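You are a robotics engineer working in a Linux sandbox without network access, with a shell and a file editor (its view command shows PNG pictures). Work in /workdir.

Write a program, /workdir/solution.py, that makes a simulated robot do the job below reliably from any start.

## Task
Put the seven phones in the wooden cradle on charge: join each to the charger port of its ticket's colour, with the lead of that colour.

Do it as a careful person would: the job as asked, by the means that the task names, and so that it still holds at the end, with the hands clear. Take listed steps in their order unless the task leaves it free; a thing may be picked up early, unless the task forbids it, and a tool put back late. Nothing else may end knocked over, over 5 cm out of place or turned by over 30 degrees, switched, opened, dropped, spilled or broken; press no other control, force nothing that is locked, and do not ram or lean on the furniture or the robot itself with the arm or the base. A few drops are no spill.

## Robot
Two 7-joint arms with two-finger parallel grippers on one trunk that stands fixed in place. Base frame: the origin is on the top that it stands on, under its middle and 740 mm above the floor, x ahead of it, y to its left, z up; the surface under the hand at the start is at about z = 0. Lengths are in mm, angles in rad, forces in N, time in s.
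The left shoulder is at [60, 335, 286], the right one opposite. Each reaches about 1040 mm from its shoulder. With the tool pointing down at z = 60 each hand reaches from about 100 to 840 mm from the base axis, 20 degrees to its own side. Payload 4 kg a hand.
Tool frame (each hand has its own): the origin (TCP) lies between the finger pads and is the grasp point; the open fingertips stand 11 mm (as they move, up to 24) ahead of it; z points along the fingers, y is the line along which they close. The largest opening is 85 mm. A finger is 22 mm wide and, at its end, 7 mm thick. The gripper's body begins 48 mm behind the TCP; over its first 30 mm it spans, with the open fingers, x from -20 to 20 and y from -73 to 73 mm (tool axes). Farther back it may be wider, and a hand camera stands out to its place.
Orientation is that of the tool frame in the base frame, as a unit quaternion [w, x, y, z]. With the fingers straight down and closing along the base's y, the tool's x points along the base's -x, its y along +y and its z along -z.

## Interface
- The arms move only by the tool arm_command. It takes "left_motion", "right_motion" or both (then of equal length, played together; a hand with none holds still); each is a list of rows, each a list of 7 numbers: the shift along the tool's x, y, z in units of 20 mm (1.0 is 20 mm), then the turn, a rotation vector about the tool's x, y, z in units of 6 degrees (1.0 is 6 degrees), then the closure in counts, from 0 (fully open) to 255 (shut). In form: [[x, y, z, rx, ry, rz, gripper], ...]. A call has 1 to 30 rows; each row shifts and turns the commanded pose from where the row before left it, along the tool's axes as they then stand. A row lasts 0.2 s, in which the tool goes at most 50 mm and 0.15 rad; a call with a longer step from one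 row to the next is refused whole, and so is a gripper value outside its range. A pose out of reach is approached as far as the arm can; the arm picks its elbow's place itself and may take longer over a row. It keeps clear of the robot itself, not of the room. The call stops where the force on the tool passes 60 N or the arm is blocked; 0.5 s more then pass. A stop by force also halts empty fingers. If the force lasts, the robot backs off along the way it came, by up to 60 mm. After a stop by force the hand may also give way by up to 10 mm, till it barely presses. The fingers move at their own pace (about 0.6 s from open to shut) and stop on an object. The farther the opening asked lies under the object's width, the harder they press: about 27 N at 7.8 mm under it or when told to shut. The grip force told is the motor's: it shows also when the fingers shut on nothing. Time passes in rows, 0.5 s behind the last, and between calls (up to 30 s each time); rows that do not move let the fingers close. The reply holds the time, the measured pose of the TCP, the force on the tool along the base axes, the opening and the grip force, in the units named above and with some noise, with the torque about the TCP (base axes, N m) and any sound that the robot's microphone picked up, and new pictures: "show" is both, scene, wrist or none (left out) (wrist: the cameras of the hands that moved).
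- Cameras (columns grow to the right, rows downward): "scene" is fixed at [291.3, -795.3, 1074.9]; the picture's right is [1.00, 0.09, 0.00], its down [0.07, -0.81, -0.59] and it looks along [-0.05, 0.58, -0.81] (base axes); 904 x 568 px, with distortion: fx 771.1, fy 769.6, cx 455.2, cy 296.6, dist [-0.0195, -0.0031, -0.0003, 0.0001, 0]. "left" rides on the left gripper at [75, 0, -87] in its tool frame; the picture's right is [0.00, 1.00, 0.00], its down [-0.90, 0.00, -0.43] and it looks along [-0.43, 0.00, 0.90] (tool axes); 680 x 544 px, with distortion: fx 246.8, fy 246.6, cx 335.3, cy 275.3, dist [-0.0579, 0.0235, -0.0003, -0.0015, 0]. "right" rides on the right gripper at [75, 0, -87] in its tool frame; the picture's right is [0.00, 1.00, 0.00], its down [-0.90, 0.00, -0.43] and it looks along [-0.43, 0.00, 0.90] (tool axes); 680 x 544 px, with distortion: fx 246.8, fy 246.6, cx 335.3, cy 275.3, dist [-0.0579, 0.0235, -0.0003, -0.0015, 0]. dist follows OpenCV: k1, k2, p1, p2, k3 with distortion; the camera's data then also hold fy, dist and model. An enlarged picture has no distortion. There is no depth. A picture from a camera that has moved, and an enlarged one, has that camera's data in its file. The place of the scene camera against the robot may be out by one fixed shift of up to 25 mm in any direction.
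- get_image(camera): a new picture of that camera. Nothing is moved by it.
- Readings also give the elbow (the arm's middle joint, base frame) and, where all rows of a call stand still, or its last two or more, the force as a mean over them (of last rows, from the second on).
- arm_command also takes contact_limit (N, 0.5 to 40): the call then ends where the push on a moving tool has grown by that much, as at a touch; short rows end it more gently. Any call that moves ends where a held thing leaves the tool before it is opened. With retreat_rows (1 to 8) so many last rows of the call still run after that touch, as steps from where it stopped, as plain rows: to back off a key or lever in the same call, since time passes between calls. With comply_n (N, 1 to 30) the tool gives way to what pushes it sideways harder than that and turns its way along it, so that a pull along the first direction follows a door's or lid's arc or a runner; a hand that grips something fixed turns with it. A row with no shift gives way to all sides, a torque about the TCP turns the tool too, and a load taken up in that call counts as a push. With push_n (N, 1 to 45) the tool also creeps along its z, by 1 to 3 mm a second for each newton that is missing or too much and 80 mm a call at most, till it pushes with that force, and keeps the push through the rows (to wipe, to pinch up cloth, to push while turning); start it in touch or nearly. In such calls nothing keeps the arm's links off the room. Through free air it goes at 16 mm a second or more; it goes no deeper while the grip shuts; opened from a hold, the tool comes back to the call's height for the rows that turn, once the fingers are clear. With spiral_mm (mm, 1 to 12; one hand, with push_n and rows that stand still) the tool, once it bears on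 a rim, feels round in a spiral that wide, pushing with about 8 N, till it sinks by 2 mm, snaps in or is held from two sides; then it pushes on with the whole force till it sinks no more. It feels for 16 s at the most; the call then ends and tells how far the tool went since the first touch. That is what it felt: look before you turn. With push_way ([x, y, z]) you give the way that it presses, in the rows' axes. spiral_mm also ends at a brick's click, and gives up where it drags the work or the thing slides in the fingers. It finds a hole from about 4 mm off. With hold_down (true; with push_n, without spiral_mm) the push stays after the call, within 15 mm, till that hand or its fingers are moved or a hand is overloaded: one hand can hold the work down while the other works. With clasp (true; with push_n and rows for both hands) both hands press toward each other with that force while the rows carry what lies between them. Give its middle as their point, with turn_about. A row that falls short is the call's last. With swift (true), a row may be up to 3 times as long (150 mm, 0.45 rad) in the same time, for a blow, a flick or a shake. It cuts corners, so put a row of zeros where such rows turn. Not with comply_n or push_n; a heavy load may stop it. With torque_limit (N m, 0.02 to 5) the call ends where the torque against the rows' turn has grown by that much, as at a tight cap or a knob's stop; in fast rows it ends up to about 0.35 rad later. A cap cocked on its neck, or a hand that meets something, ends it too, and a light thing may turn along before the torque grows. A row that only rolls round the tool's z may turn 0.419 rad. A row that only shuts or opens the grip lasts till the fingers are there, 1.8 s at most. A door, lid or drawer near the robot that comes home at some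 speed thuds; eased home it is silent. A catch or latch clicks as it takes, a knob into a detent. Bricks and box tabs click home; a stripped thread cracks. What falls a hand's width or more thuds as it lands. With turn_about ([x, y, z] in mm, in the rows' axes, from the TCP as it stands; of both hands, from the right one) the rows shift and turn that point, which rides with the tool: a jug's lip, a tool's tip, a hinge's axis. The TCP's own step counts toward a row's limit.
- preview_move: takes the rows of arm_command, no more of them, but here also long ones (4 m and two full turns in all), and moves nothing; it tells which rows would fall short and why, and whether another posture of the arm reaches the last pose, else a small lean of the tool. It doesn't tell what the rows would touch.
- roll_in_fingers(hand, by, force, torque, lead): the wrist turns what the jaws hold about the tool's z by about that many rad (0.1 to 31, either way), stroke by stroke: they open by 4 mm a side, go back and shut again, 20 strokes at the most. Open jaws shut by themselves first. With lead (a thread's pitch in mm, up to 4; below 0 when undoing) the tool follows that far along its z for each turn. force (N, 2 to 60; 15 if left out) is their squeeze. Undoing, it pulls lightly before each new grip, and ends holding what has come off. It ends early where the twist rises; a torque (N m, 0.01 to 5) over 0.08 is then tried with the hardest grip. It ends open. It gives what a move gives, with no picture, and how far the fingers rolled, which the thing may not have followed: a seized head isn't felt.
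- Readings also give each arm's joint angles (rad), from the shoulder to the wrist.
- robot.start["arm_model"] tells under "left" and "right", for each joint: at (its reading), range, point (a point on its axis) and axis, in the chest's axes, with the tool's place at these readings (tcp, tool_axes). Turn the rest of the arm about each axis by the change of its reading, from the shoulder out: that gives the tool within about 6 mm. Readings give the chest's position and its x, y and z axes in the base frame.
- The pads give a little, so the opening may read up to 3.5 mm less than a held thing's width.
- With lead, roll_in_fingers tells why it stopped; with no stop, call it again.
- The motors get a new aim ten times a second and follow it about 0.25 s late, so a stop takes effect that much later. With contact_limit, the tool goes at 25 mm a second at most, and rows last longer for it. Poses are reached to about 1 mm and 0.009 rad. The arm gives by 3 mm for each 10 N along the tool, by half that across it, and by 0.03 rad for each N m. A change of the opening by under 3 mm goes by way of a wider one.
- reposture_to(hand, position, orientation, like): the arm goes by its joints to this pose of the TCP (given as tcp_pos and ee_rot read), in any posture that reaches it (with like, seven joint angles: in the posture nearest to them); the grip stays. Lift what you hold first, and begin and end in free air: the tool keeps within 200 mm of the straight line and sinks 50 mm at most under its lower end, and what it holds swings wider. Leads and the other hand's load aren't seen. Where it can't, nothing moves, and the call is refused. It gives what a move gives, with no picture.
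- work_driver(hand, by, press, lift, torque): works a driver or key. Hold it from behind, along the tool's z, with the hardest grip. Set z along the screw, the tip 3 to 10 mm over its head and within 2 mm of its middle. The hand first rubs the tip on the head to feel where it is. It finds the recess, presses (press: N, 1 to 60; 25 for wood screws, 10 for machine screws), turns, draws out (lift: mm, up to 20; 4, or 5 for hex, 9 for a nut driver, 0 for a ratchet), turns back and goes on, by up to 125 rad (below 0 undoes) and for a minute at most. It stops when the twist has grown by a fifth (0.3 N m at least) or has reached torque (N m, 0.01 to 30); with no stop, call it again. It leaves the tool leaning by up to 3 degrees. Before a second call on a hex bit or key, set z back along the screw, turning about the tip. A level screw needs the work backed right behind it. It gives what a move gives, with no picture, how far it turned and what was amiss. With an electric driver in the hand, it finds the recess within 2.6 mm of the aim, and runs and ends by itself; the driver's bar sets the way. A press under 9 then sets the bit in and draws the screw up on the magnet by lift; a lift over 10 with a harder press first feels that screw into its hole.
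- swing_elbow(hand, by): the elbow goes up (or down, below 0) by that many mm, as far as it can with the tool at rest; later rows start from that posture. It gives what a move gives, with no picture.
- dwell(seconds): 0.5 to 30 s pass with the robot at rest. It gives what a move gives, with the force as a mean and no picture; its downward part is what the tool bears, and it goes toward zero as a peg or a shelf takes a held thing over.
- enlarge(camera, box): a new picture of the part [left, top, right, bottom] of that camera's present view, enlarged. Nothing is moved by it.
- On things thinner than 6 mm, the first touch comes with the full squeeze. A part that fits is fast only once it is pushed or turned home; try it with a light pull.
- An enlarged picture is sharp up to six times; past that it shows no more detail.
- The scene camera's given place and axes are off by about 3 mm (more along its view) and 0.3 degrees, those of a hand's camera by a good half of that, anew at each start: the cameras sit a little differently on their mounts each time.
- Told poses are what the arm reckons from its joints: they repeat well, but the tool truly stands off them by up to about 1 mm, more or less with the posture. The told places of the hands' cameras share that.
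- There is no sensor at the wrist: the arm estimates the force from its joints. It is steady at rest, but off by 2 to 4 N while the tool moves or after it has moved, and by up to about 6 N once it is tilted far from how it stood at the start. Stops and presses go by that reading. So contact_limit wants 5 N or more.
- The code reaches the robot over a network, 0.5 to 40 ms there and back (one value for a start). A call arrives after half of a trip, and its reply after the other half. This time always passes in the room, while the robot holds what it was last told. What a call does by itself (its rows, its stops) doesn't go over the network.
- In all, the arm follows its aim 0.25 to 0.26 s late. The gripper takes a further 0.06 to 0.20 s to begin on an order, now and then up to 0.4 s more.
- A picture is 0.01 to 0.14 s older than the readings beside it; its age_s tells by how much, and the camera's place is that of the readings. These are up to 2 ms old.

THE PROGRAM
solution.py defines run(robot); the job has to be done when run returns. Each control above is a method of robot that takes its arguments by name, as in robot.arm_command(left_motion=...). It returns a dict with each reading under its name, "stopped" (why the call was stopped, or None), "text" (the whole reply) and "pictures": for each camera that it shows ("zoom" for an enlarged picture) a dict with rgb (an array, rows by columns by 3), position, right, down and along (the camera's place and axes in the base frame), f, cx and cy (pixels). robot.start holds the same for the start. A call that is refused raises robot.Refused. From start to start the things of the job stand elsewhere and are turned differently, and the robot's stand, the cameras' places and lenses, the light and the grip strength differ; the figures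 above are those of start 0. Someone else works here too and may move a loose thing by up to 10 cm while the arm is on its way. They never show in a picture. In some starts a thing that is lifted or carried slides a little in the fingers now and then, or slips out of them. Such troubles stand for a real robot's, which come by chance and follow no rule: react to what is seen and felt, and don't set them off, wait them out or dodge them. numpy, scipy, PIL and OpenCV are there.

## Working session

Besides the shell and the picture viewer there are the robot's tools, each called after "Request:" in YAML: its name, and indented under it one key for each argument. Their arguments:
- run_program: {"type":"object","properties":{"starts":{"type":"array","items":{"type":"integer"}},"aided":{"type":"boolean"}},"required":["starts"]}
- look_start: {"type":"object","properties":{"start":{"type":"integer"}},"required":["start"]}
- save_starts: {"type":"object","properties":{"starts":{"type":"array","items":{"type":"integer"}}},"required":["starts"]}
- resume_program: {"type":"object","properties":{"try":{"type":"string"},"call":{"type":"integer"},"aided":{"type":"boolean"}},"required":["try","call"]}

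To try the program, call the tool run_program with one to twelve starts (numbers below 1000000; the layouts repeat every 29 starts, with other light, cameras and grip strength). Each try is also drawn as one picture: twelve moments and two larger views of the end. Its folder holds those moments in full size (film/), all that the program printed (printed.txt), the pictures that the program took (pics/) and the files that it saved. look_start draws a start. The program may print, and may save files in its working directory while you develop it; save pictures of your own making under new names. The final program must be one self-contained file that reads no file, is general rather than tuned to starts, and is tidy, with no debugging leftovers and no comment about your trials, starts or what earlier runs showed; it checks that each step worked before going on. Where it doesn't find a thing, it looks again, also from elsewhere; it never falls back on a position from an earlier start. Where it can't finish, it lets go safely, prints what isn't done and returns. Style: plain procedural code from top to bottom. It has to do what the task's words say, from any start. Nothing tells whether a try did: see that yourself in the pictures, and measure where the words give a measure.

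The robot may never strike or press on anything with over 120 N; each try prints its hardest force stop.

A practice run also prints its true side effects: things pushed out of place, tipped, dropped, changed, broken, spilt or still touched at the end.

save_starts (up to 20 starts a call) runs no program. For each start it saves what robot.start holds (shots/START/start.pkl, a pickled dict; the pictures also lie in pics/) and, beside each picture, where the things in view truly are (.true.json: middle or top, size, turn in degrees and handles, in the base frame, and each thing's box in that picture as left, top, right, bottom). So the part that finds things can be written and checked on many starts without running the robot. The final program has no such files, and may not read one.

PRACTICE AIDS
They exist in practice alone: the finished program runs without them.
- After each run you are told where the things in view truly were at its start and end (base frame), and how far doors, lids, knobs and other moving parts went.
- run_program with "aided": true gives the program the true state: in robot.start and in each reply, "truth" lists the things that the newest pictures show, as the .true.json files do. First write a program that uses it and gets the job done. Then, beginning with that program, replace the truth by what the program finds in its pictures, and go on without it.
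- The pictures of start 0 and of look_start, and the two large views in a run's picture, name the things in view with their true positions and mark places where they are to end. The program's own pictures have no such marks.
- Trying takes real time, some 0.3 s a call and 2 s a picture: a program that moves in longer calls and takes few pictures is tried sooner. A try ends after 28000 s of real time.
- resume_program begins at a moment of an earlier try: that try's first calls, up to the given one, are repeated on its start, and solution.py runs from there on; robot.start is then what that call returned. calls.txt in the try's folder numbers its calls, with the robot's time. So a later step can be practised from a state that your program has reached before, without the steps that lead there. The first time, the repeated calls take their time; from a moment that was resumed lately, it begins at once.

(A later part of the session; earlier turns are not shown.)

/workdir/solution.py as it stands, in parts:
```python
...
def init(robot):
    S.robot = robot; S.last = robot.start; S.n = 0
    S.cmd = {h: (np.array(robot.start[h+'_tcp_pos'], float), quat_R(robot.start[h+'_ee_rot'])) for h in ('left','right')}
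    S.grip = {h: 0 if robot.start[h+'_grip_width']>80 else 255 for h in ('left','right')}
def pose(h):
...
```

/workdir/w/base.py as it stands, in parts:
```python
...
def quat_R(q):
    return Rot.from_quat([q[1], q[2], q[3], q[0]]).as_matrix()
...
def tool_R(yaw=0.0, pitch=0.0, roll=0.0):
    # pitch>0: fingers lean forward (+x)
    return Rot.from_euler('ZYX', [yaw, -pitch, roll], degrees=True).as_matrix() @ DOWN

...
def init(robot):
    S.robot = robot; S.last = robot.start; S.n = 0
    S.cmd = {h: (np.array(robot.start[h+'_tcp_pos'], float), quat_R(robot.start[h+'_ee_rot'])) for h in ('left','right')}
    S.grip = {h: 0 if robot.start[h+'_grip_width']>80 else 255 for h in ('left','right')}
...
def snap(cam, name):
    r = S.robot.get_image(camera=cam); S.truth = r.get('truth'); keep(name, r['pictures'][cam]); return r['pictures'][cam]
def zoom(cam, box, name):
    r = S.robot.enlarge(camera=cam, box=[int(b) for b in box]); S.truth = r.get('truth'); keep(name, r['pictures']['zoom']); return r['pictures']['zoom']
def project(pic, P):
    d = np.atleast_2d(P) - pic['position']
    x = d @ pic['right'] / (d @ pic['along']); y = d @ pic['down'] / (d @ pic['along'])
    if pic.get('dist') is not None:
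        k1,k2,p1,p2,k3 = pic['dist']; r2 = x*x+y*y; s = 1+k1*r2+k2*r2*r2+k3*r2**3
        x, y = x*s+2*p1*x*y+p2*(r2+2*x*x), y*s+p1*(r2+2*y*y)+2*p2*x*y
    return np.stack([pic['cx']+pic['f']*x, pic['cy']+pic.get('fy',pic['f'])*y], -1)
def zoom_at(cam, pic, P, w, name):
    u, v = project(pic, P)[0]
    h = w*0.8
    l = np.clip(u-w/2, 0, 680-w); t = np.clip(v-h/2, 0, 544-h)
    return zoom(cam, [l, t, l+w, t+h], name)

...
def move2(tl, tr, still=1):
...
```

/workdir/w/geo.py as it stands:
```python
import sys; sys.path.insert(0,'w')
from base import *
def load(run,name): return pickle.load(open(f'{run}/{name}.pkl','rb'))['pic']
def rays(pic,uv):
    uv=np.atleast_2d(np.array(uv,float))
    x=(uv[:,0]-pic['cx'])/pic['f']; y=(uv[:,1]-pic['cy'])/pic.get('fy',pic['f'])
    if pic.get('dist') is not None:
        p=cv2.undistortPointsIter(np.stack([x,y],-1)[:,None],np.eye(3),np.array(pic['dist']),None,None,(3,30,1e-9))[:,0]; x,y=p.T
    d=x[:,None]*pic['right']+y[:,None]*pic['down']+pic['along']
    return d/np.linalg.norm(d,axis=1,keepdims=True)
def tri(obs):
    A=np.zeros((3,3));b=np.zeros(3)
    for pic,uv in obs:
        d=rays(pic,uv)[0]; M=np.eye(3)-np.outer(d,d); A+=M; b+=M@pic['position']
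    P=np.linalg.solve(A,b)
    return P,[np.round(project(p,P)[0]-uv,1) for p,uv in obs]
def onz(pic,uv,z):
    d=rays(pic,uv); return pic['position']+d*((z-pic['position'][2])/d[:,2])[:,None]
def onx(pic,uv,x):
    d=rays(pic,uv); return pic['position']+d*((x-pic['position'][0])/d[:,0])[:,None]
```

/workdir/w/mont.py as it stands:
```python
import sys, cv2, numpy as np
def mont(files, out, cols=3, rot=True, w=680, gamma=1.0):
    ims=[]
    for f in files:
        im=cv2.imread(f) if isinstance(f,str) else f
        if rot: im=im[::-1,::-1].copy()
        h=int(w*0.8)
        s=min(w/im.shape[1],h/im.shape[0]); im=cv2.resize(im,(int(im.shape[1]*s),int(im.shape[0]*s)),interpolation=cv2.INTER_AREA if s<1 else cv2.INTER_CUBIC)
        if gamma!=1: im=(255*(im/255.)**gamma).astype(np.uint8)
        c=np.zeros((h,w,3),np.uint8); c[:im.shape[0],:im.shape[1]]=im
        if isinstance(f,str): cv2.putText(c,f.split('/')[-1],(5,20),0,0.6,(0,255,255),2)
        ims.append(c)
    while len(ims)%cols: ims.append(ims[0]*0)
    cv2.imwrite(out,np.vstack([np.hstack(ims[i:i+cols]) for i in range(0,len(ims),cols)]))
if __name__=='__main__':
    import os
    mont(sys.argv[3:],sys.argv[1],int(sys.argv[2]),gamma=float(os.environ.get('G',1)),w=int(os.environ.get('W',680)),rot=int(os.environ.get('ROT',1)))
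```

```bash
cd /workdir
cat > w/t3.py <<'EOF'
from geo import *
import glob
D={}
for f in sorted(glob.glob('shots/*/start.pkl')):
    s=pickle.load(open(f,'rb')); d=f[:-10]
    for c in ('left','right'):
        pic=s['pictures'][c]; rgb=pic['rgb'].astype(float)
        hsv=cv2.cvtColor(pic['rgb'],cv2.COLOR_RGB2HSV_FULL)[:300]
        m=(hsv[...,0]>80)&(hsv[...,0]<135)&(hsv[...,1]>40)&(hsv[...,2]>40)
        mat=np.median(rgb[:300][m],0); D.setdefault('mat',[]).append((mat,mat))
        for t in json.load(open(f'{d}/pics/000_{c}.true.json'))['things']:
            if 'wide' in t['name']:
                u,v=project(pic,np.array(t['centre'])+[0,0,3])[0]
                if not(5<u<675 and 5<v<290): continue
                D.setdefault(t['name'].split()[0],[]).append((np.median(rgb[int(v)-1:int(v)+2,int(u)-1:int(u)+2].reshape(-1,3),0),mat))
np.set_printoptions(precision=2,suppress=True,linewidth=150)
q=[2,10,50,90,98]
for k,v in D.items():
    a=np.array([x for x,_ in v]); m=np.array([x for _,x in v])
    hsv=cv2.cvtColor((a/255).astype(np.float32)[None],cv2.COLOR_RGB2HSV)[0]
    b=a/m*np.array([80,135,108])/400; h2=cv2.cvtColor(b.astype(np.float32)[None],cv2.COLOR_RGB2HSV)[0]
    H=lambda h:(h+40)%360-40
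    print(k,len(a),np.median(a,0),'H',np.percentile(H(hsv[:,0]),q),'S',np.percentile(hsv[:,1],q),'V',np.percentile(hsv[:,2],q))
    print('   norm H',np.percentile(H(h2[:,0]),q),'S',np.percentile(h2[:,1],q),'V',np.percentile(h2[:,2]*400/135,q))
EOF
python3 w/t3.py
```

```text
mat 98 [ 76.  111.   93.5] H [134.43 142.35 152.82 161.72 167.45] S [0.27 0.29 0.33 0.37 0.39] V [0.32 0.36 0.44 0.55 0.62]
   norm H [150.55 150.55 150.55 150.55 150.55] S [0.41 0.41 0.41 0.41 0.41] V [1. 1. 1. 1. 1.]
blue 97 [ 52.  92. 182.] H [218.89 220.22 221.78 222.53 222.88] S [0.64 0.69 0.72 0.75 0.77] V [0.55 0.59 0.71 0.94 0.99]
   norm H [214.66 216.64 218.02 219.19 219.76] S [0.69 0.72 0.74 0.75 0.76] V [1.28 1.37 1.55 1.79 1.94]
yellow 86 [200.5 172.   47.5] H [45.54 46.71 49.84 52.9  56.41] S [0.7  0.73 0.76 0.8  0.81] V [0.58 0.63 0.79 0.93 0.98]
   norm H [56.93 57.5  58.78 60.71 62.31] S [0.68 0.71 0.74 0.78 0.8 ] V [1.32 1.39 1.57 1.72 1.83]
red 93 [177.  56.  51.] H [-0.18  0.92  2.38  3.89  4.39] S [0.65 0.67 0.71 0.75 0.76] V [0.5  0.56 0.69 0.85 0.92]
   norm H [2.27 2.71 4.59 6.08 6.46] S [0.62 0.64 0.69 0.73 0.75] V [1.18 1.25 1.38 1.51 1.56]
white 93 [220. 220. 222.] H [-12.82   0.   192.   238.91 255.  ] S [0.   0.   0.03 0.09 0.14] V [0.7  0.73 0.9  1.   1.  ]
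   norm H [102.37 138.41 157.48 174.54 180.59] S [0.1  0.11 0.13 0.14 0.16] V [1.61 1.76 1.96 2.18 2.31]
green 85 [ 63. 158.  80.] H [124.02 127.11 130.67 134.68 136.41] S [0.55 0.58 0.6  0.63 0.65] V [0.47 0.52 0.62 0.79 0.84]
   norm H [129.18 129.6  130.84 132.6  133.35] S [0.61 0.63 0.65 0.66 0.68] V [1.23 1.32 1.41 1.54 1.61]
```

```bash
cd /workdir; df -h . | tail -1; du -sh runs; cat > w/t4.py <<'EOF'
from geo import *
import glob
np.set_printoptions(precision=2,suppress=True,linewidth=150)
def loadall(run,name): return pickle.load(open(f'{run}/{name}.pkl','rb'))
def totool(d,h):
    p=dict(d['pic']); t=np.array(d['state'][h+'_tcp_pos']); R=quat_R(d['state'][h+'_ee_rot'])
    p['position']=R.T@(p['position']-t)
    for k in ('right','down','along'): p[k]=R.T@p[k]
    return p
for run in sorted(glob.glob('runs/008*')):
  for h in ('left','right'):
    p=totool(loadall(run,'fin_'+h),h)
    print(run,h,p['position'],p['right'].round(4),p['along'].round(4),p['f'],p['cx'],p['cy'])
p=totool(loadall('runs/008_start11','fin_right'),'right')
for q in [(265,86),(430,86),(279,343),(409,343),(337,86),(357,86),(335,338),(353,338),(222,288),(466,288),(195,255),(492,255),(167,62),(527,62)]:
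    uv=np.array([679-q[0]*680/660,544-q[1]*680/660]); print(q,onx(p,uv,11))
EOF
python3 w/t4.py
```

```text
/dev/vda        252G  1.9G   80G   3% /
257M	runs
runs/008_start0 left [ 74.63   0.23 -87.35] [-0.  1. -0.] [-0.43  0.    0.9 ] 1459.0 341.2 62.3
runs/008_start0 right [ 76.35  -0.98 -87.59] [ 0.  1. -0.] [-0.43  0.    0.9 ] 1459.0 341.2 62.3
runs/008_start11 left [ 75.17  -0.05 -87.25] [0. 1. 0.] [-0.43  0.    0.9 ] 1459.0 341.2 62.3
runs/008_start11 right [ 74.38  -0.05 -87.55] [ 0.  1. -0.] [-0.43  0.    0.9 ] 1459.0 341.2 62.3
runs/008_start12 left [ 75.35  -0.13 -86.9 ] [ 0.  1. -0.] [-0.43  0.    0.9 ] 1459.0 341.2 62.3
runs/008_start12 right [ 74.35   0.82 -87.51] [ 0.  1. -0.] [-0.43  0.    0.9 ] 1459.0 341.2 62.3
runs/008_start20 left [ 74.77  -0.   -87.05] [0. 1. 0.] [-0.43 -0.    0.9 ] 1459.0 341.2 62.3
runs/008_start20 right [ 76.1    0.45 -87.9 ] [0. 1. 0.] [-0.43  0.    0.9 ] 1459.0 341.2 62.3
runs/008_start22 left [ 74.77   0.05 -87.25] [0. 1. 0.] [-0.43  0.    0.9 ] 1459.0 341.2 62.3
runs/008_start22 right [ 75.2  -0.8 -87.6] [ 0.  1. -0.] [-0.43  0.    0.9 ] 1459.0 341.2 62.3
runs/008_start7 left [ 74.7  -0.1 -87.1] [-0.  1. -0.] [-0.43  0.    0.9 ] 1459.0 341.2 62.3
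runs/008_start7 right [ 76.28  -0.13 -87.85] [ 0.  1. -0.] [-0.43  0.    0.9 ] 1459.0 341.2 62.3
(265, 86) [[ 11.     4.25 -13.46]]
(430, 86) [[ 11.    -6.72 -13.45]]
(279, 343) [[11.    4.41 20.09]]
(409, 343) [[11.   -7.01 20.09]]
(337, 86) [[ 11.    -0.54 -13.46]]
(357, 86) [[ 11.    -1.87 -13.46]]
(335, 338) [[11.   -0.51 19.23]]
(353, 338) [[11.   -2.08 19.23]]
(222, 288) [[11.    8.81 11.2 ]]
(466, 288) [[ 11.   -11.25  11.22]]
(195, 255) [[11.   10.61  6.4 ]]
(492, 255) [[ 11.   -12.89   6.42]]
(167, 62) [[ 11.    10.52 -15.79]]
(527, 62) [[ 11.   -12.88 -15.76]]
```

```bash
cd /workdir; python3 - <<'EOF'
import sys; sys.path.insert(0,'w')
from geo import *
import glob
np.set_printoptions(precision=2,suppress=True,linewidth=150)
for run in ['runs/008_start0','runs/008_start7']:
  for h in ('left','right'):
    for n in ('fin_','A_','B_','P_'):
        d=pickle.load(open(f'{run}/{n}{h}.pkl','rb')); p=d['pic']; t=np.array(d['state'][h+'_tcp_pos']); R=quat_R(d['state'][h+'_ee_rot'])
        print(run,h,n,R.T@(p['position']-t),np.round(R.T@p['along']*100,2),np.round(R.T@p['right']*100,2))
EOF
cat w/base.py > solution.py; cat >> solution.py <<'EOF'
def run(robot):
    init(robot)
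    move2(([250, 200, 130], tool_R(), 200), ([250, -160, 130], tool_R(), 200), 3)
    for h in ('left', 'right'):
        zoom(h, [335-57, 265, 335+57, 356], 'fin_'+h)
    move2(([330, 230, 120], tool_R(), 0), ([330, -50, 120], tool_R(), 0), 2)
    for h in ('left', 'right'):
        zoom(h, [335-170, 30, 335+170, 302], 'Az_'+h)
    move2(([330, 110, 120], tool_R(), 0), ([330, -170, 120], tool_R(), 0), 2)
    for h in ('left', 'right'):
        zoom(h, [335-170, 30, 335+170, 302], 'Bz_'+h)
    move2(([370, 150, 190], tool_R(0, 20), 0), ([370, -150, 190], tool_R(0, 20), 0), 2)
    for h in ('left', 'right'):
        snap(h, 'P_'+h)
        zoom(h, [335-170, 60, 335+170, 332], 'Pz_'+h)
    if robot.start['left_tcp_pos'][0] == 430.0:
        move2(([300, 150, 130], tool_R(0, 0, -40), 0), ([300, -20, 80], tool_R(0), 200), 2)
        p = snap('left', 'S0'); zoom_at('left', p, [300, -20, 85], 150, 'S1')
        move2(([300, 300, 200], tool_R(0, 0, 0), 0), ([300, -20, 80], tool_R(0), 200), 2)
        move2(([300, 130, 100], tool_R(-90, 40, 0), 0), ([300, -20, 80], tool_R(0), 200), 2)
        p = snap('left', 'S2'); zoom_at('left', p, [300, -20, 85], 150, 'S3')
EOF
```

```text
runs/008_start0 left fin_ [ 74.63   0.23 -87.35] [-42.86   0.16  90.36] [ -0.01 100.    -0.18]
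runs/008_start0 left A_ [ 74.7   0.1 -87.2] [-42.89   0.19  90.33] [  0.1  100.    -0.16]
runs/008_start0 left B_ [ 74.67  -0.3  -86.95] [-43.01   0.24  90.28] [  0.14 100.    -0.19]
runs/008_start0 left P_ [ 75.09  -0.09 -86.79] [-43.01   0.21  90.28] [  0.02 100.    -0.22]
runs/008_start0 right fin_ [ 76.35  -0.98 -87.59] [-43.03   0.25  90.27] [  0.01 100.    -0.27]
runs/008_start0 right A_ [ 75.9   -0.72 -87.9 ] [-42.86   0.08  90.35] [  0.01 100.    -0.08]
runs/008_start0 right B_ [ 75.9   -0.82 -87.6 ] [-42.93   0.14  90.32] [  0.05 100.    -0.14]
runs/008_start0 right P_ [ 75.71  -0.59 -88.07] [-43.06   0.02  90.25] [ -0.14 100.    -0.09]
runs/008_start7 left fin_ [ 74.7  -0.1 -87.1] [-43.06   0.05  90.26] [ -0.02 100.    -0.08]
runs/008_start7 left A_ [ 74.7   -0.28 -87.2 ] [-43.09   0.04  90.25] [  0.03 100.    -0.02]
runs/008_start7 left B_ [ 75.   -0.4 -87.1] [-43.06   0.02  90.26] [ -0.01 100.    -0.02]
runs/008_start7 left P_ [ 74.7    0.13 -87.16] [-43.01  -0.11  90.28] [  0.02 100.     0.14]
runs/008_start7 right fin_ [ 76.28  -0.13 -87.85] [-43.06   0.02  90.25] [  0.04 100.    -0.  ]
runs/008_start7 right A_ [ 76.23   0.05 -87.55] [-43.11   0.03  90.24] [ -0.01 100.    -0.05]
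runs/008_start7 right B_ [ 76.18   0.05 -87.65] [-43.06   0.05  90.25] [  0.01 100.    -0.05]
runs/008_start7 right P_ [ 76.05   0.07 -87.84] [-43.03  -0.13  90.27] [ -0.08 100.     0.1 ]
```

Request:
run_program:
  starts: [0,36,40,44,51,67]

```text
start 0: the program ran to its end; ended at 17 s after 21 calls; force stops 0; side effects: none; picture: runs/010_start0/film.png
truly, at the start (base frame, mm): blue charging lead middle [214.0, 42.0, 3.0]; blue wide plug middle [305.0, 76.0, 4.0], turned -81.0 degrees; blue narrow plug middle [310.0, 37.0, 4.0], turned -81.0 degrees; yellow charging lead middle [223.0, 264.0, 2.0]; yellow wide plug middle [315.0, 231.0, 4.0], turned -122.0 degrees; yellow narrow plug middle [293.0, 198.0, 4.0], turned -122.0 degrees; red charging lead middle [276.0, 129.0, 2.0]; red wide plug middle [370.0, 156.0, 4.0], turned -86.0 degrees; red narrow plug middle [372.0, 116.0, 4.0], turned -86.0 degrees; white charging lead middle [263.0, -84.0, 2.0]; white wide plug middle [360.0, -77.0, 4.0], turned -98.0 degrees; white narrow plug middle [353.0, -116.0, 4.0], turned -98.0 degrees; green charging lead middle [248.0, -165.0, 2.0]; green wide plug middle [345.0, -153.0, 4.0], turned -95.0 degrees; green narrow plug middle [340.0, -193.0, 4.0], turned -95.0 degrees; purple charging lead middle [285.0, 39.0, 2.0]
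truly, at the end (base frame, mm): blue charging lead middle [214.0, 42.0, 3.0]; blue wide plug middle [305.0, 76.0, 4.0], turned -81.0 degrees; blue narrow plug middle [310.0, 37.0, 4.0], turned -81.0 degrees; yellow charging lead middle [223.0, 264.0, 2.0]; yellow wide plug middle [315.0, 231.0, 4.0], turned -122.0 degrees; yellow narrow plug middle [293.0, 198.0, 4.0], turned -122.0 degrees; red charging lead middle [276.0, 129.0, 2.0]; red wide plug middle [370.0, 156.0, 4.0], turned -86.0 degrees; red narrow plug middle [372.0, 116.0, 4.0], turned -86.0 degrees; white charging lead middle [263.0, -84.0, 2.0]; white wide plug middle [360.0, -77.0, 4.0], turned -98.0 degrees; white narrow plug middle [353.0, -116.0, 4.0], turned -98.0 degrees; green charging lead middle [248.0, -165.0, 2.0]; green wide plug middle [345.0, -153.0, 4.0], turned -95.0 degrees; green narrow plug middle [340.0, -193.0, 4.0], turned -95.0 degrees; purple charging lead middle [285.0, 39.0, 2.0]
stopped in row 8 (left hand): the arm was blocked (upper arm on something outside); the commanded pose is now the measured one
stopped in row 12 (left hand): the arm was blocked (upper arm on something outside); the commanded pose is now the measured one

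start 36: the program ran to its end; ended at 8 s after 14 calls; force stops 0; side effects: none; picture: runs/010_start36/film.png
truly, at the start (base frame, mm): blue charging lead middle [234.0, 1.0, 2.0]; blue wide plug middle [330.0, 23.0, 4.0], turned -89.0 degrees; blue narrow plug middle [329.0, -17.0, 4.0], turned -89.0 degrees; yellow charging lead middle [266.0, 114.0, 3.0]; yellow wide plug middle [331.0, 187.0, 4.0], turned -54.0 degrees; yellow narrow plug middle [353.0, 154.0, 4.0], turned -53.0 degrees; red charging lead middle [249.0, 89.0, 4.0]; red wide plug middle [344.0, 76.0, 5.0], turned -108.0 degrees; red narrow plug middle [338.0, 60.0, 4.0], turned -98.0 degrees; white charging lead middle [198.0, -150.0, 2.0]; white wide plug middle [295.0, -138.0, 4.0], turned -95.0 degrees; white narrow plug middle [290.0, -178.0, 4.0], turned -95.0 degrees; green charging lead middle [279.0, -211.0, 2.0]; green wide plug middle [364.0, -161.0, 4.0], turned -79.0 degrees; green narrow plug middle [371.0, -200.0, 4.0], turned -79.0 degrees; purple charging lead middle [265.0, -88.0, 2.0]
truly, at the end (base frame, mm): blue charging lead middle [234.0, 1.0, 2.0]; blue wide plug middle [330.0, 23.0, 4.0], turned -89.0 degrees; blue narrow plug middle [329.0, -17.0, 4.0], turned -89.0 degrees; yellow charging lead middle [266.0, 114.0, 3.0]; yellow wide plug middle [331.0, 187.0, 4.0], turned -54.0 degrees; yellow narrow plug middle [353.0, 154.0, 4.0], turned -53.0 degrees; red charging lead middle [249.0, 89.0, 4.0]; red wide plug middle [344.0, 76.0, 5.0], turned -108.0 degrees; red narrow plug middle [338.0, 60.0, 4.0], turned -98.0 degrees; white charging lead middle [198.0, -150.0, 2.0]; white wide plug middle [295.0, -138.0, 4.0], turned -95.0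 degrees; white narrow plug middle [290.0, -178.0, 4.0], turned -95.0 degrees; green charging lead middle [279.0, -211.0, 2.0]; green wide plug middle [364.0, -161.0, 4.0], turned -79.0 degrees; green narrow plug middle [371.0, -200.0, 4.0], turned -79.0 degrees; purple charging lead middle [265.0, -88.0, 2.0]

start 40: the program ran to its end; ended at 8 s after 14 calls; force stops 0; side effects: none; picture: runs/010_start40/film.png
truly, at the start (base frame, mm): blue charging lead middle [253.0, 97.0, 2.0]; blue wide plug middle [348.0, 120.0, 4.0], turned -88.0 degrees; blue narrow plug middle [348.0, 80.0, 4.0], turned -88.0 degrees; yellow charging lead middle [264.0, 275.0, 3.0]; yellow wide plug middle [359.0, 303.0, 4.0], turned -86.0 degrees; yellow narrow plug middle [359.0, 263.0, 4.0], turned -86.0 degrees; red charging lead middle [265.0, 221.0, 3.0]; red wide plug middle [361.0, 215.0, 5.0], turned -106.0 degrees; red narrow plug middle [352.0, 176.0, 4.0], turned -106.0 degrees; white charging lead middle [270.0, -50.0, 2.0]; white wide plug middle [365.0, -27.0, 4.0], turned -89.0 degrees; white narrow plug middle [365.0, -69.0, 4.0], turned -89.0 degrees; green charging lead middle [276.0, -73.0, 6.0]; green wide plug middle [366.0, -101.0, 5.0], turned -113.0 degrees; green narrow plug middle [365.0, -53.0, 5.0], turned -71.0 degrees; purple charging lead middle [272.0, 32.0, 2.0]
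truly, at the end (base frame, mm): blue charging lead middle [253.0, 97.0, 2.0]; blue wide plug middle [348.0, 120.0, 4.0], turned -88.0 degrees; blue narrow plug middle [348.0, 80.0, 4.0], turned -88.0 degrees; yellow charging lead middle [264.0, 275.0, 3.0]; yellow wide plug middle [359.0, 303.0, 4.0], turned -86.0 degrees; yellow narrow plug middle [359.0, 263.0, 4.0], turned -86.0 degrees; red charging lead middle [265.0, 221.0, 3.0]; red wide plug middle [361.0, 215.0, 5.0], turned -106.0 degrees; red narrow plug middle [352.0, 176.0, 4.0], turned -106.0 degrees; white charging lead middle [270.0, -50.0, 2.0]; white wide plug middle [365.0, -27.0, 4.0], turned -89.0 degrees; white narrow plug middle [365.0, -69.0, 4.0], turned -89.0 degrees; green charging lead middle [276.0, -73.0, 6.0]; green wide plug middle [366.0, -101.0, 5.0], turned -113.0 degrees; green narrow plug middle [365.0, -53.0, 5.0], turned -71.0 degrees; purple charging lead middle [272.0, 32.0, 2.0]

start 44: the program ran to its end; ended at 8 s after 14 calls; force stops 0; side effects: none; picture: runs/010_start44/film.png
truly, at the start (base frame, mm): blue charging lead middle [282.0, 97.0, 2.0]; blue wide plug middle [377.0, 74.0, 4.0], turned -115.0 degrees; blue narrow plug middle [359.0, 39.0, 4.0], turned -115.0 degrees; yellow charging lead middle [183.0, 216.0, 2.0]; yellow wide plug middle [280.0, 225.0, 4.0], turned -97.0 degrees; yellow narrow plug middle [274.0, 185.0, 4.0], turned -97.0 degrees; red charging lead middle [277.0, 150.0, 4.0]; red wide plug middle [358.0, 209.0, 4.0], turned -74.0 degrees; red narrow plug middle [368.0, 170.0, 4.0], turned -74.0 degrees; white charging lead middle [197.0, -116.0, 2.0]; white wide plug middle [284.0, -72.0, 4.0], turned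 -74.0 degrees; white narrow plug middle [293.0, -110.0, 4.0], turned -74.0 degrees; green charging lead middle [269.0, -164.0, 2.0]; green wide plug middle [361.0, -130.0, 4.0], turned -82.0 degrees; green narrow plug middle [365.0, -170.0, 4.0], turned -82.0 degrees; purple charging lead middle [252.0, -25.0, 2.0]
truly, at the end (base frame, mm): blue charging lead middle [282.0, 97.0, 2.0]; blue wide plug middle [377.0, 74.0, 4.0], turned -115.0 degrees; blue narrow plug middle [359.0, 39.0, 4.0], turned -115.0 degrees; yellow charging lead middle [183.0, 216.0, 2.0]; yellow wide plug middle [280.0, 225.0, 4.0], turned -97.0 degrees; yellow narrow plug middle [274.0, 185.0, 4.0], turned -97.0 degrees; red charging lead middle [277.0, 150.0, 4.0]; red wide plug middle [358.0, 209.0, 4.0], turned -74.0 degrees; red narrow plug middle [368.0, 170.0, 4.0], turned -74.0 degrees; white charging lead middle [197.0, -116.0, 2.0]; white wide plug middle [284.0, -72.0, 4.0], turned -74.0 degrees; white narrow plug middle [293.0, -110.0, 4.0], turned -74.0 degrees; green charging lead middle [269.0, -164.0, 2.0]; green wide plug middle [361.0, -130.0, 4.0], turned -82.0 degrees; green narrow plug middle [365.0, -170.0, 4.0], turned -82.0 degrees; purple charging lead middle [252.0, -25.0, 2.0]

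start 51: the program ran to its end; ended at 8 s after 14 calls; force stops 0; side effects: none; picture: runs/010_start51/film.png
truly, at the start (base frame, mm): blue charging lead middle [219.0, 22.0, 2.0]; blue wide plug middle [316.0, 26.0, 4.0], turned -99.0 degrees; blue narrow plug middle [309.0, -13.0, 4.0], turned -99.0 degrees; yellow charging lead middle [142.0, 131.0, 2.0]; yellow wide plug middle [230.0, 172.0, 4.0], turned -77.0 degrees; yellow narrow plug middle [239.0, 133.0, 4.0], turned -77.0 degrees; red charging lead middle [217.0, 101.0, 2.0]; red wide plug middle [314.0, 127.0, 4.0], turned -97.0 degrees; red narrow plug middle [308.0, 88.0, 4.0], turned -97.0 degrees; white charging lead middle [233.0, -178.0, 2.0]; white wide plug middle [315.0, -126.0, 4.0], turned -69.0 degrees; white narrow plug middle [329.0, -164.0, 4.0], turned -69.0 degrees; green charging lead middle [219.0, -239.0, 2.0]; green wide plug middle [310.0, -204.0, 4.0], turned -82.0 degrees; green narrow plug middle [315.0, -244.0, 4.0], turned -82.0 degrees; purple charging lead middle [200.0, -70.0, 2.0]
truly, at the end (base frame, mm): blue charging lead middle [219.0, 22.0, 2.0]; blue wide plug middle [316.0, 26.0, 4.0], turned -99.0 degrees; blue narrow plug middle [309.0, -13.0, 4.0], turned -99.0 degrees; yellow charging lead middle [142.0, 131.0, 2.0]; yellow wide plug middle [230.0, 172.0, 4.0], turned -77.0 degrees; yellow narrow plug middle [239.0, 133.0, 4.0], turned -77.0 degrees; red charging lead middle [217.0, 101.0, 2.0]; red wide plug middle [314.0, 127.0, 4.0], turned -97.0 degrees; red narrow plug middle [308.0, 88.0, 4.0], turned -97.0 degrees; white charging lead middle [233.0, -178.0, 2.0]; white wide plug middle [315.0, -126.0, 4.0], turned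 -69.0 degrees; white narrow plug middle [329.0, -164.0, 4.0], turned -69.0 degrees; green charging lead middle [219.0, -239.0, 2.0]; green wide plug middle [310.0, -204.0, 4.0], turned -82.0 degrees; green narrow plug middle [315.0, -244.0, 4.0], turned -82.0 degrees; purple charging lead middle [200.0, -70.0, 2.0]

start 67: the program ran to its end; ended at 8 s after 14 calls; force stops 0; side effects: none; picture: runs/010_start67/film.png
truly, at the start (base frame, mm): blue charging lead middle [219.0, 56.0, 2.0]; blue wide plug middle [315.0, 73.0, 4.0], turned -92.0 degrees; blue narrow plug middle [312.0, 33.0, 4.0], turned -92.0 degrees; yellow charging lead middle [153.0, 177.0, 2.0]; yellow wide plug middle [239.0, 226.0, 4.0], turned -70.0 degrees; yellow narrow plug middle [246.0, 190.0, 4.0], turned -68.0 degrees; red charging lead middle [215.0, 124.0, 2.0]; red wide plug middle [309.0, 144.0, 4.0], turned -87.0 degrees; red narrow plug middle [311.0, 107.0, 4.0], turned -92.0 degrees; white charging lead middle [161.0, -50.0, 2.0]; white wide plug middle [255.0, -79.0, 4.0], turned -119.0 degrees; white narrow plug middle [234.0, -113.0, 4.0], turned -119.0 degrees; green charging lead middle [219.0, -202.0, 2.0]; green wide plug middle [301.0, -149.0, 4.0], turned -69.0 degrees; green narrow plug middle [314.0, -187.0, 4.0], turned -69.0 degrees; purple charging lead middle [237.0, -96.0, 4.0]
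truly, at the end (base frame, mm): blue charging lead middle [219.0, 56.0, 2.0]; blue wide plug middle [315.0, 73.0, 4.0], turned -92.0 degrees; blue narrow plug middle [312.0, 33.0, 4.0], turned -92.0 degrees; yellow charging lead middle [153.0, 177.0, 2.0]; yellow wide plug middle [239.0, 226.0, 4.0], turned -70.0 degrees; yellow narrow plug middle [246.0, 190.0, 4.0], turned -68.0 degrees; red charging lead middle [215.0, 124.0, 2.0]; red wide plug middle [309.0, 144.0, 4.0], turned -87.0 degrees; red narrow plug middle [311.0, 107.0, 4.0], turned -92.0 degrees; white charging lead middle [161.0, -50.0, 2.0]; white wide plug middle [255.0, -79.0, 4.0], turned -119.0 degrees; white narrow plug middle [234.0, -113.0, 4.0], turned -119.0 degrees; green charging lead middle [219.0, -202.0, 2.0]; green wide plug middle [301.0, -149.0, 4.0], turned -69.0 degrees; green narrow plug middle [314.0, -187.0, 4.0], turned -69.0 degrees; purple charging lead middle [237.0, -96.0, 4.0]
```

```bash
cd /workdir; python3 - <<'EOF'
import sys; sys.path.insert(0,'w')
from geo import *; from mont import mont
import glob
r='runs/010_start0'
for n in ('S0','S2'):
    st=pickle.load(open(f'{r}/{n}.pkl','rb'))['state']; print(st['left_tcp_pos'],st['left_joint angles'],st['left_elbow'])
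f=sorted(glob.glob(r+'/film/*'))
L=[cv2.imread(f[-4])[::-1,::-1],cv2.imread(f[-1])[::-1,::-1]]+[load(r,n)['rgb'][...,::-1] for n in ('S1','S3','fin_left','Pz_left')]
mont(L,'w/m.png',3,w=600,gamma=0.7)
EOF
```

```text
[304.3, 139.3, 132.5] [-0.801, 0.686, -1.15, 2.468, -0.091, 0.185, 3.053] [236.1, 524.0, 615.1]
[306.3, 157.4, 123.9] [-0.808, 0.7, -1.344, 2.527, 1.265, 0.271, 2.82] [236.9, 530.1, 611.0]
```

View /workdir/w/m.png

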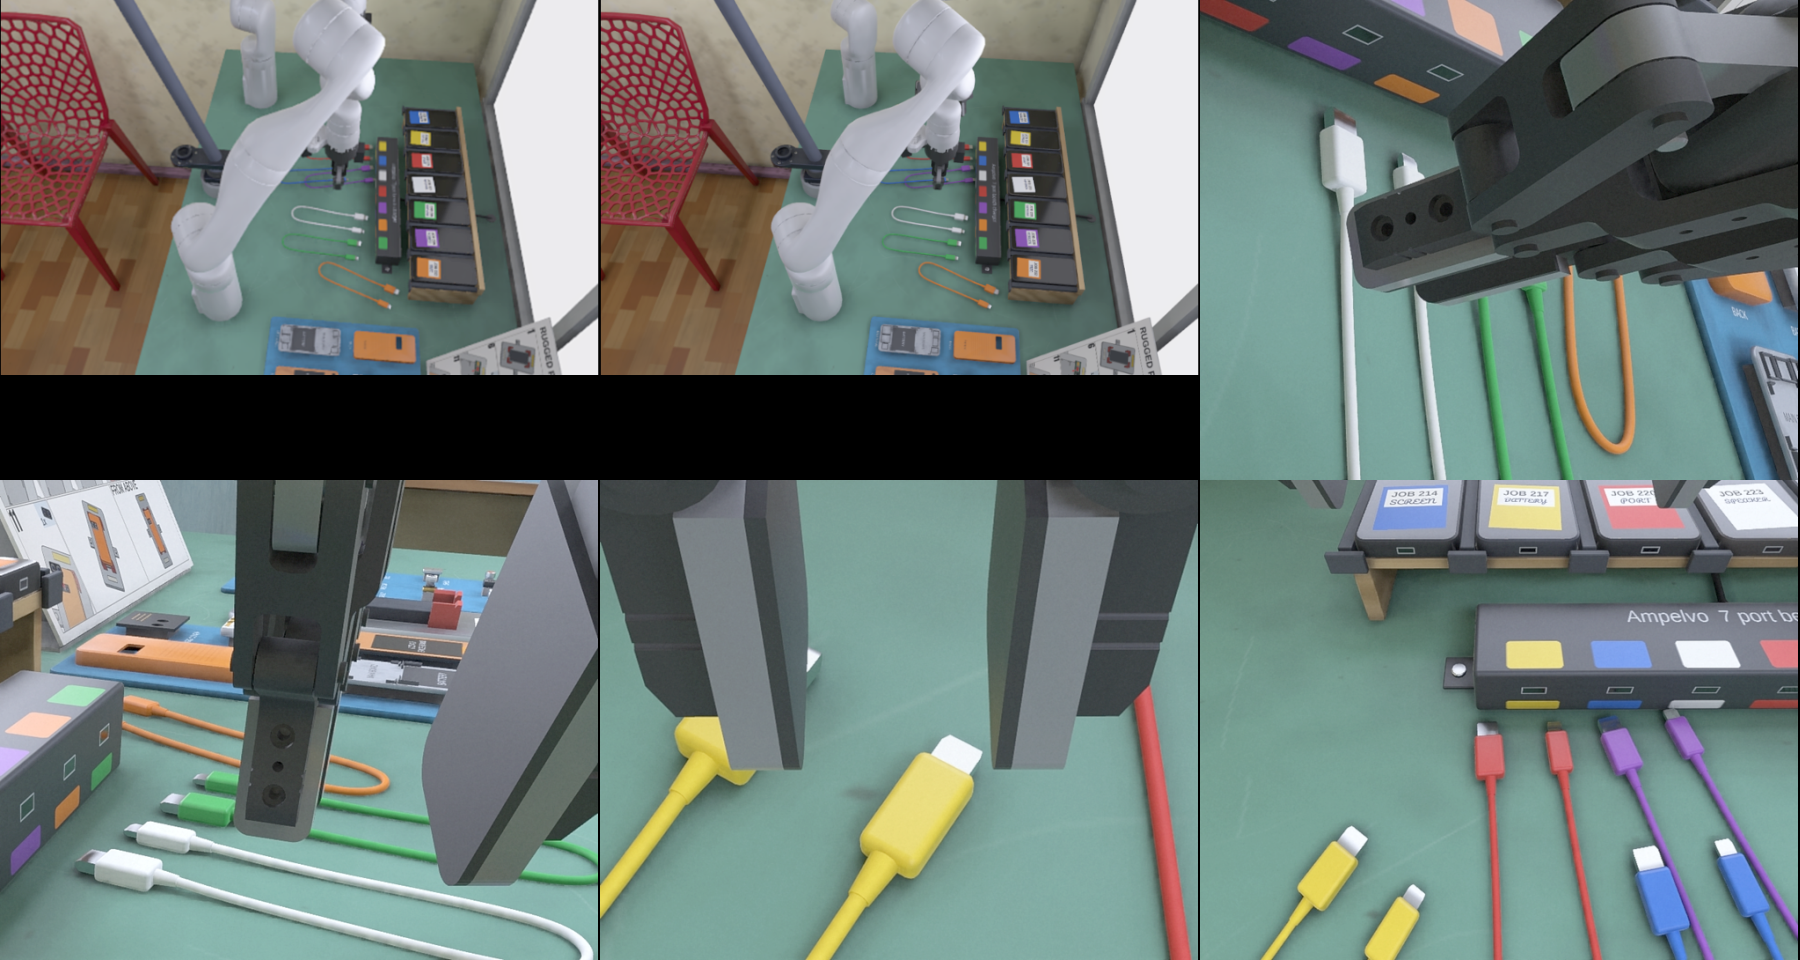

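```bash
cd /workdir
mkdir -p src; cat > src/20_pictures.py <<'EOF'


# ---------------------------------------------------------------- geometry

def attitude(yaw=0.0, pitch=0.0, roll=0.0):
    """Axes of a plug or port: x points ahead, z up; a positive pitch raises the nose."""
    return Rotation.from_euler("ZYX", [yaw, -pitch, roll]).as_matrix()


def angles_of(axes):
    yaw, dip, roll = Rotation.from_matrix(axes).as_euler("ZYX")
    return yaw, -dip, roll


def wrapped(angle, period=2 * np.pi):
    return (angle + period / 2) % period - period / 2


def project(pic, points):
    rel = np.asarray(points, float) - pic["position"]
    depth = np.maximum(rel @ pic["along"], 1.0)
    x, y = rel @ pic["right"] / depth, rel @ pic["down"] / depth
    if pic.get("dist") is not None:
        k1, k2, p1, p2, k3 = pic["dist"]
        r2 = x * x + y * y
        gain = 1 + r2 * (k1 + r2 * (k2 + r2 * k3))
        x, y = (x * gain + 2 * p1 * x * y + p2 * (r2 + 2 * x * x),
                y * gain + 2 * p2 * x * y + p1 * (r2 + 2 * y * y))
    return np.stack([pic["cx"] + pic["f"] * x, pic["cy"] + pic.get("fy", pic["f"]) * y], -1)


def sample(image, pixels, smooth=True, outside=0):
    """Values of an image at an array of (column, row) places."""
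    flat = np.asarray(pixels, np.float32).reshape(-1, 2)
    count = len(flat)
    table = np.resize(flat, (count // 512 + 1, 512, 2))
    values = cv2.remap(image, table, None, cv2.INTER_LINEAR if smooth else cv2.INTER_NEAREST,
                       borderValue=outside)
    return values.reshape(-1, *image.shape[2:])[:count].reshape(*np.shape(pixels)[:-1], *image.shape[2:])


def grid(origin, first, second, first_steps, second_steps):
    """Points of a plane: rows run along the first axis, columns along the second."""
    return (np.asarray(origin, float) + np.asarray(first_steps)[:, None, None] * np.asarray(first)
            + np.asarray(second_steps)[None, :, None] * np.asarray(second))


def pixels_per_mm(pic, point):
    return pic["f"] / max((point - pic["position"]) @ pic["along"], 1.0)


# ---------------------------------------------------------------- colours

def bench_colour(rgb):
    """Middle colour of the green bench top in a picture, or None if little of it shows."""
    small = rgb[::4, ::4].astype(np.float32) / 255
    hue, saturation, value = cv2.split(cv2.cvtColor(small, cv2.COLOR_RGB2HSV))
    bench = (hue > 120) & (hue < 185) & (saturation > 0.2) & (saturation < 0.48) & (value > 0.18)
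    return np.median(small[bench], 0) if bench.mean() > 0.04 else None


def add_colours(pic, balance):
    """Adds to a picture its colour-balanced channels and each pixel's lead colour (0: none)."""
    rgb = cv2.GaussianBlur(pic["rgb"].astype(np.float32) / 255, (0, 0), 0.7) * balance.astype(np.float32)
    hue, saturation, value = cv2.split(cv2.cvtColor(rgb, cv2.COLOR_RGB2HSV))
    bench = bench_colour(pic["rgb"])
    level = (bench * balance).max() if bench is not None else 0.42
    labels = np.zeros(hue.shape, np.uint8)
    for number, colour in enumerate(COLOURS, 1):
        if colour == "white":
            labels[(saturation < 0.2) & (value > min(1.3 * level, 0.84))] = number
        else:
            middle, spread, least = HUES[colour]
            near = np.abs(wrapped(hue - middle, 360)) < spread
            labels[near & (saturation > least) & (value > 0.5 * level)] = number
    pic.update(balanced=rgb, hue=hue, labels=labels)


def colour_strength(pic, colour):
    """An image that is bright where the picture has the given lead colour."""
    rgb = pic["balanced"]
    if colour == "white":
        return rgb.min(2)
    middle, spread, _ = HUES[colour]
    chroma = rgb[..., 1] - rgb[..., 2] if colour == "green" else np.ptp(rgb, axis=2)
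    excess = np.maximum(np.abs(wrapped(pic["hue"] - middle, 360)) - spread, 0)
    return (np.maximum(chroma, 0) * np.exp(-(excess / 10) ** 2)).astype(np.float32)


# ---------------------------------------------------------------- fitting known shapes to pictures

def edge_offsets(image, pixels, normals, reach, line):
    """Along each normal: where the image falls most steeply, or with line, where a thin bright line lies."""
    steps = np.arange(-np.ceil(reach) - 4, np.ceil(reach) + 4.1, 0.5)
    along = normals[:, ::-1] * [1, -1]
    profiles = np.mean([sample(image, (pixels + k * along)[:, None] + steps[:, None] * normals[:, None],
                               outside=np.nan) for k in (-1.5, 0, 1.5)], 0)
    response = np.nan_to_num(-gaussian_filter1d(profiles, 3.2 if line else 2.0, order=2 if line else 1))
    inside = np.abs(steps) <= reach
    best = np.argmax(response * inside * (1 - 0.5 * (steps / reach) ** 2), 1).clip(1, len(steps) - 2)
    before, peak, after = (response[np.arange(len(best)), best + k] for k in (-1, 0, 1))
    is_peak = (peak >= before) & (peak >= after) & (peak > 0)
    shift = 0.25 * (after - before) / np.maximum(2 * peak - before - after, 1e-9)
    return steps[best] + shift * is_peak, peak * is_peak


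def fit_shape(views, outline, centre, axes, spread, reaches, line=False):
    """Moves a rigid shape until its outline lies on the edges in the (picture, image) views.

    spread tells how far the first guess may be off: three shifts and three turns in its own axes.
    Returns the centre, the axes and the share of the outline that lies on an edge.
    """
    def placed(x):
        return centre + axes @ x[:3], axes @ Rotation.from_rotvec(x[3:]).as_matrix()

    def misses(x):
        c, a = placed(x)
        return np.concatenate([((project(pic, c + points @ a.T) - goals) * normals).sum(1)
                               for pic, points, goals, normals in matches])

    x, spread, share = np.zeros(6), np.asarray(spread, float), 0.0
    for reach in reaches:
        matches, weights = [], []
        c, a = placed(x)
        for pic, image in views:
            points, normals = outline(pic, c, a)
            pixels = project(pic, c + points @ a.T)
            offsets, strength = edge_offsets(image, pixels, normals, max(reach * pixels_per_mm(pic, c), 2), line)
            matches.append((pic, points, pixels + offsets[:, None] * normals, normals))
            weights.append(np.clip(strength / max(np.percentile(strength, 70), 1e-4) * 2 - 0.3, 0, 1))
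        weights = np.concatenate(weights)
        tolerance = max(0.3 * reach * pixels_per_mm(views[0][0], c), 0.8)
        for _ in range(3):
            miss = misses(x)
            slopes = np.stack([(misses(x + 1e-3 * step) - miss) / 1e-3 for step in np.diag(spread)], 1)
            trust = weights / (1 + (miss / tolerance) ** 2) * 40 / len(miss)
            x -= spread * np.linalg.solve(slopes.T @ (slopes * trust[:, None]) + np.eye(6),
                                          slopes.T @ (trust * miss) + x / spread)
        share = np.mean((weights > 0.2) & (np.abs(misses(x)) < max(0.35 * pixels_per_mm(views[0][0], c), 1.0)))
    return *placed(x), share


def stroke_outline(strokes, spacing):
    """Outline of straight strokes, each a start, an end and a direction toward its darker side."""
    points, sides = [], []
    for start, end, side in strokes:
        count = int(np.linalg.norm(np.subtract(end, start)) / spacing) + 2
        points.append(np.linspace(start, end, count))
        sides.append(np.tile(side, (count, 1)))
    runs = np.concatenate([np.gradient(p, axis=0) for p in points])
    points, sides = np.concatenate(points), np.concatenate(sides)

    def outline(pic, centre, axes):
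        here, ahead, beside = (project(pic, centre + (points + 0.1 * d) @ axes.T) for d in (0, runs, sides))
        normals = (ahead - here)[:, ::-1] * [1, -1]
        normals *= np.sign(((beside - here) * normals).sum(1))[:, None]
        return points, normals / np.linalg.norm(normals, axis=1)[:, None]
    return outline


def best_shift(pic, image, outline, centre, axes, reach, line=False):
    """Shift across the view, up to reach, that puts an outline on the image's edges; and its score."""
    points, normals = outline(pic, centre, axes)
    pixels, scale = project(pic, centre + points @ axes.T), pixels_per_mm(pic, centre)
    soft = cv2.GaussianBlur(image, (0, 0), max(0.15 * scale, 0.7))
    gap = max((0.8 if line else 0.4) * scale, 1.5) * normals
    steps = np.arange(-reach, reach + 0.01, 0.3) * scale
    shifts = np.stack(np.meshgrid(steps, steps), -1).reshape(-1, 1, 2)
    inner, outer = sample(soft, pixels - gap + shifts), sample(soft, pixels + gap + shifts)
    contrast = sample(soft, pixels + shifts) - np.maximum(inner, outer) if line else inner - outer
    scores = np.clip(contrast, -0.03, 0.06).mean(1) / 0.06
    du, dv = shifts[np.argmax(scores), 0] / scale
    return du * pic["right"] + dv * pic["down"], scores.max()
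EOF
cat > src/00_head.py <<'EOF'
"""Joins seven phones to the charger ports of their tickets' colours, each with the lead of that colour."""
import itertools
from types import SimpleNamespace

import cv2
import numpy as np
from scipy.ndimage import gaussian_filter1d
from scipy.spatial.transform import Rotation

COLOURS = ("red", "orange", "yellow", "green", "blue", "purple", "white")
# Middle hue, hue spread (degrees) and least saturation of each colour.
HUES = {"red": (-2, 16, 0.38), "orange": (26, 12, 0.42), "yellow": (54, 16, 0.4),
        "green": (122, 20, 0.47), "blue": (224, 17, 0.42), "purple": (278, 30, 0.3)}
BENCH_RGB = np.array([76.0, 111.0, 93.5])
FINGERS_DOWN = np.diag([-1.0, 1.0, -1.0])
EOF
cat > w/lib.py <<'EOF'
import glob,sys,pickle,json,os
sys.path.insert(0,'/workdir/w')
for _f in sorted(glob.glob('/workdir/src/*.py')): exec(compile(open(_f).read(),_f,'exec'))
from mont import mont
import geo
np.set_printoptions(precision=2,suppress=True,linewidth=170)
def loadall(run,name): return pickle.load(open(f'{run}/{name}.pkl','rb'))
EOF
cat > w/t5.py <<'EOF'
from lib import *
def strokes(w,top=-13.5,tip=20.1,back=11.2,inner=1.45,outer=7.15):
    out=[]
    for s in (-1,1):
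        a,b=s*(w/2+inner),s*(w/2+outer)
        out+=[((11,a,top+2),(11,a,tip-2),(0,-s,0)),((11,b,top+2),(11,b,back-2),(0,s,0))]
        out+=[((11,a+s*.7,top),(11,b-s*.7,top),(0,0,-1))]*3
        out+=[((11,b+s*.7,back),(11,b+s*3.7,back),(0,0,-1))]*3
    return out
L=[]
for run in sorted(glob.glob('runs/010*')):
  for h in ('left','right'):
    d=loadall(run,'fin_'+h); pic=d['pic']; st=d['state']; t=np.array(st[h+'_tcp_pos']); R=geo.quat_R(st[h+'_ee_rot']); w=st[h+'_grip_width']
    g=pic['rgb'].astype(np.float32).mean(2)/255
    ol=stroke_outline(strokes(w),1.0)
    sh,sc=best_shift(pic,g,ol,t,R,7)
    c,a,share=fit_shape([(pic,g)],ol,t+sh,R,[5,5,5,1e-4,1e-4,1e-4],[1.2,.8,.5,.4])
    pts,n=ol(pic,c,a); px=project(pic,c+pts@a.T); off,stg=edge_offsets(g,px,n,6,False)
    i=0;res=[]
    for s0,s1,_ in strokes(w):
        k=int(np.linalg.norm(np.subtract(s1,s0)))+2; res.append(np.median(off[i:i+k])); i+=k
    print(run[-7:],h,w,R.T@(c-t),'cam in fingers',R.T@(pic['position']-c),round(sc,2),round(share,2),np.array(res)[[0,1,2,5,8,9,10,13]])
    im=pic['rgb'][...,::-1].copy()
    for u,v in px: cv2.circle(im,(int(u),int(v)),2,(0,0,255),-1)
    L.append(im)
mont(L[:8],'w/m.png',4,w=400)
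EOF
python3 w/t5.py
```

```text
_start0 left 18.5 [-1.27  0.42 -1.64] cam in fingers [ 75.92  -0.4  -85.86] 0.79 0.39 [-6.   -0.02  1.54  0.05 -0.02 -6.   -0.77  0.02]
_start0 right 18.8 [ 1.2  -1.64  1.91] cam in fingers [ 74.68   0.89 -89.56] 0.76 0.56 [-0.43 -1.22 -1.61  1.69 -0.33 -3.7  -3.05  0.56]
start36 left 18.5 [-0.47 -0.99 -1.97] cam in fingers [ 75.37   0.89 -85.03] 0.71 0.43 [-6.    0.    1.87  0.59 -5.5   0.   -1.22 -0.55]
start36 right 17.9 [-1.38  0.66  0.53] cam in fingers [ 77.55  -0.26 -88.18] 0.89 0.57 [-6.   -0.36  0.62 -2.    0.13 -6.    2.8  -0.11]
start40 left 17.9 [ 0.61  0.95 -1.56] cam in fingers [ 74.57  -1.07 -85.49] 1.0 0.57 [-6.   -2.21  0.83 -0.6   0.28 -0.15  0.15 -1.36]
start40 right 18.6 [0.87 2.19 0.59] cam in fingers [ 74.9   -1.56 -88.14] 0.95 0.53 [-6.   -3.03  0.28  0.21 -0.   -1.07 -0.18 -0.3 ]
start44 left 18.8 [ 0.67 -0.21  1.31] cam in fingers [ 74.58   0.44 -88.41] 0.8 0.62 [ 0.16 -0.32  0.46 -0.1   0.13 -0.56 -0.09 -0.59]
start44 right 18.5 [-1.26 -1.21  0.62] cam in fingers [ 75.04   1.24 -88.17] 0.75 0.56 [ 0.05 -2.02  1.92  1.66  0.15 -2.36 -0.37 -0.57]
start51 left 18.7 [-1.99 -0.4  -0.51] cam in fingers [ 77.06   0.77 -86.44] 0.84 0.69 [-0.21 -2.28 -0.37  0.43 -0.18 -0.05 -0.41  0.47]
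start51 right 18.4 [-0.63 -0.88  1.8 ] cam in fingers [ 74.71   0.06 -89.35] 0.81 0.47 [ 0.14 -6.    0.37 -0.62 -6.   -1.46  0.61 -0.16]
start67 left 18.4 [0.24 1.87 2.17] cam in fingers [ 74.81  -1.45 -89.37] 0.68 0.6 [-0.18  1.29 -0.28  3.65 -0.19  0.4  -1.4   2.48]
start67 right 18.8 [-2.25 -0.7   2.38] cam in fingers [ 76.52  -0.44 -89.93] 0.65 0.62 [-0.3   1.01 -0.65  1.05 -0.27 -1.18 -0.92  0.59]
```

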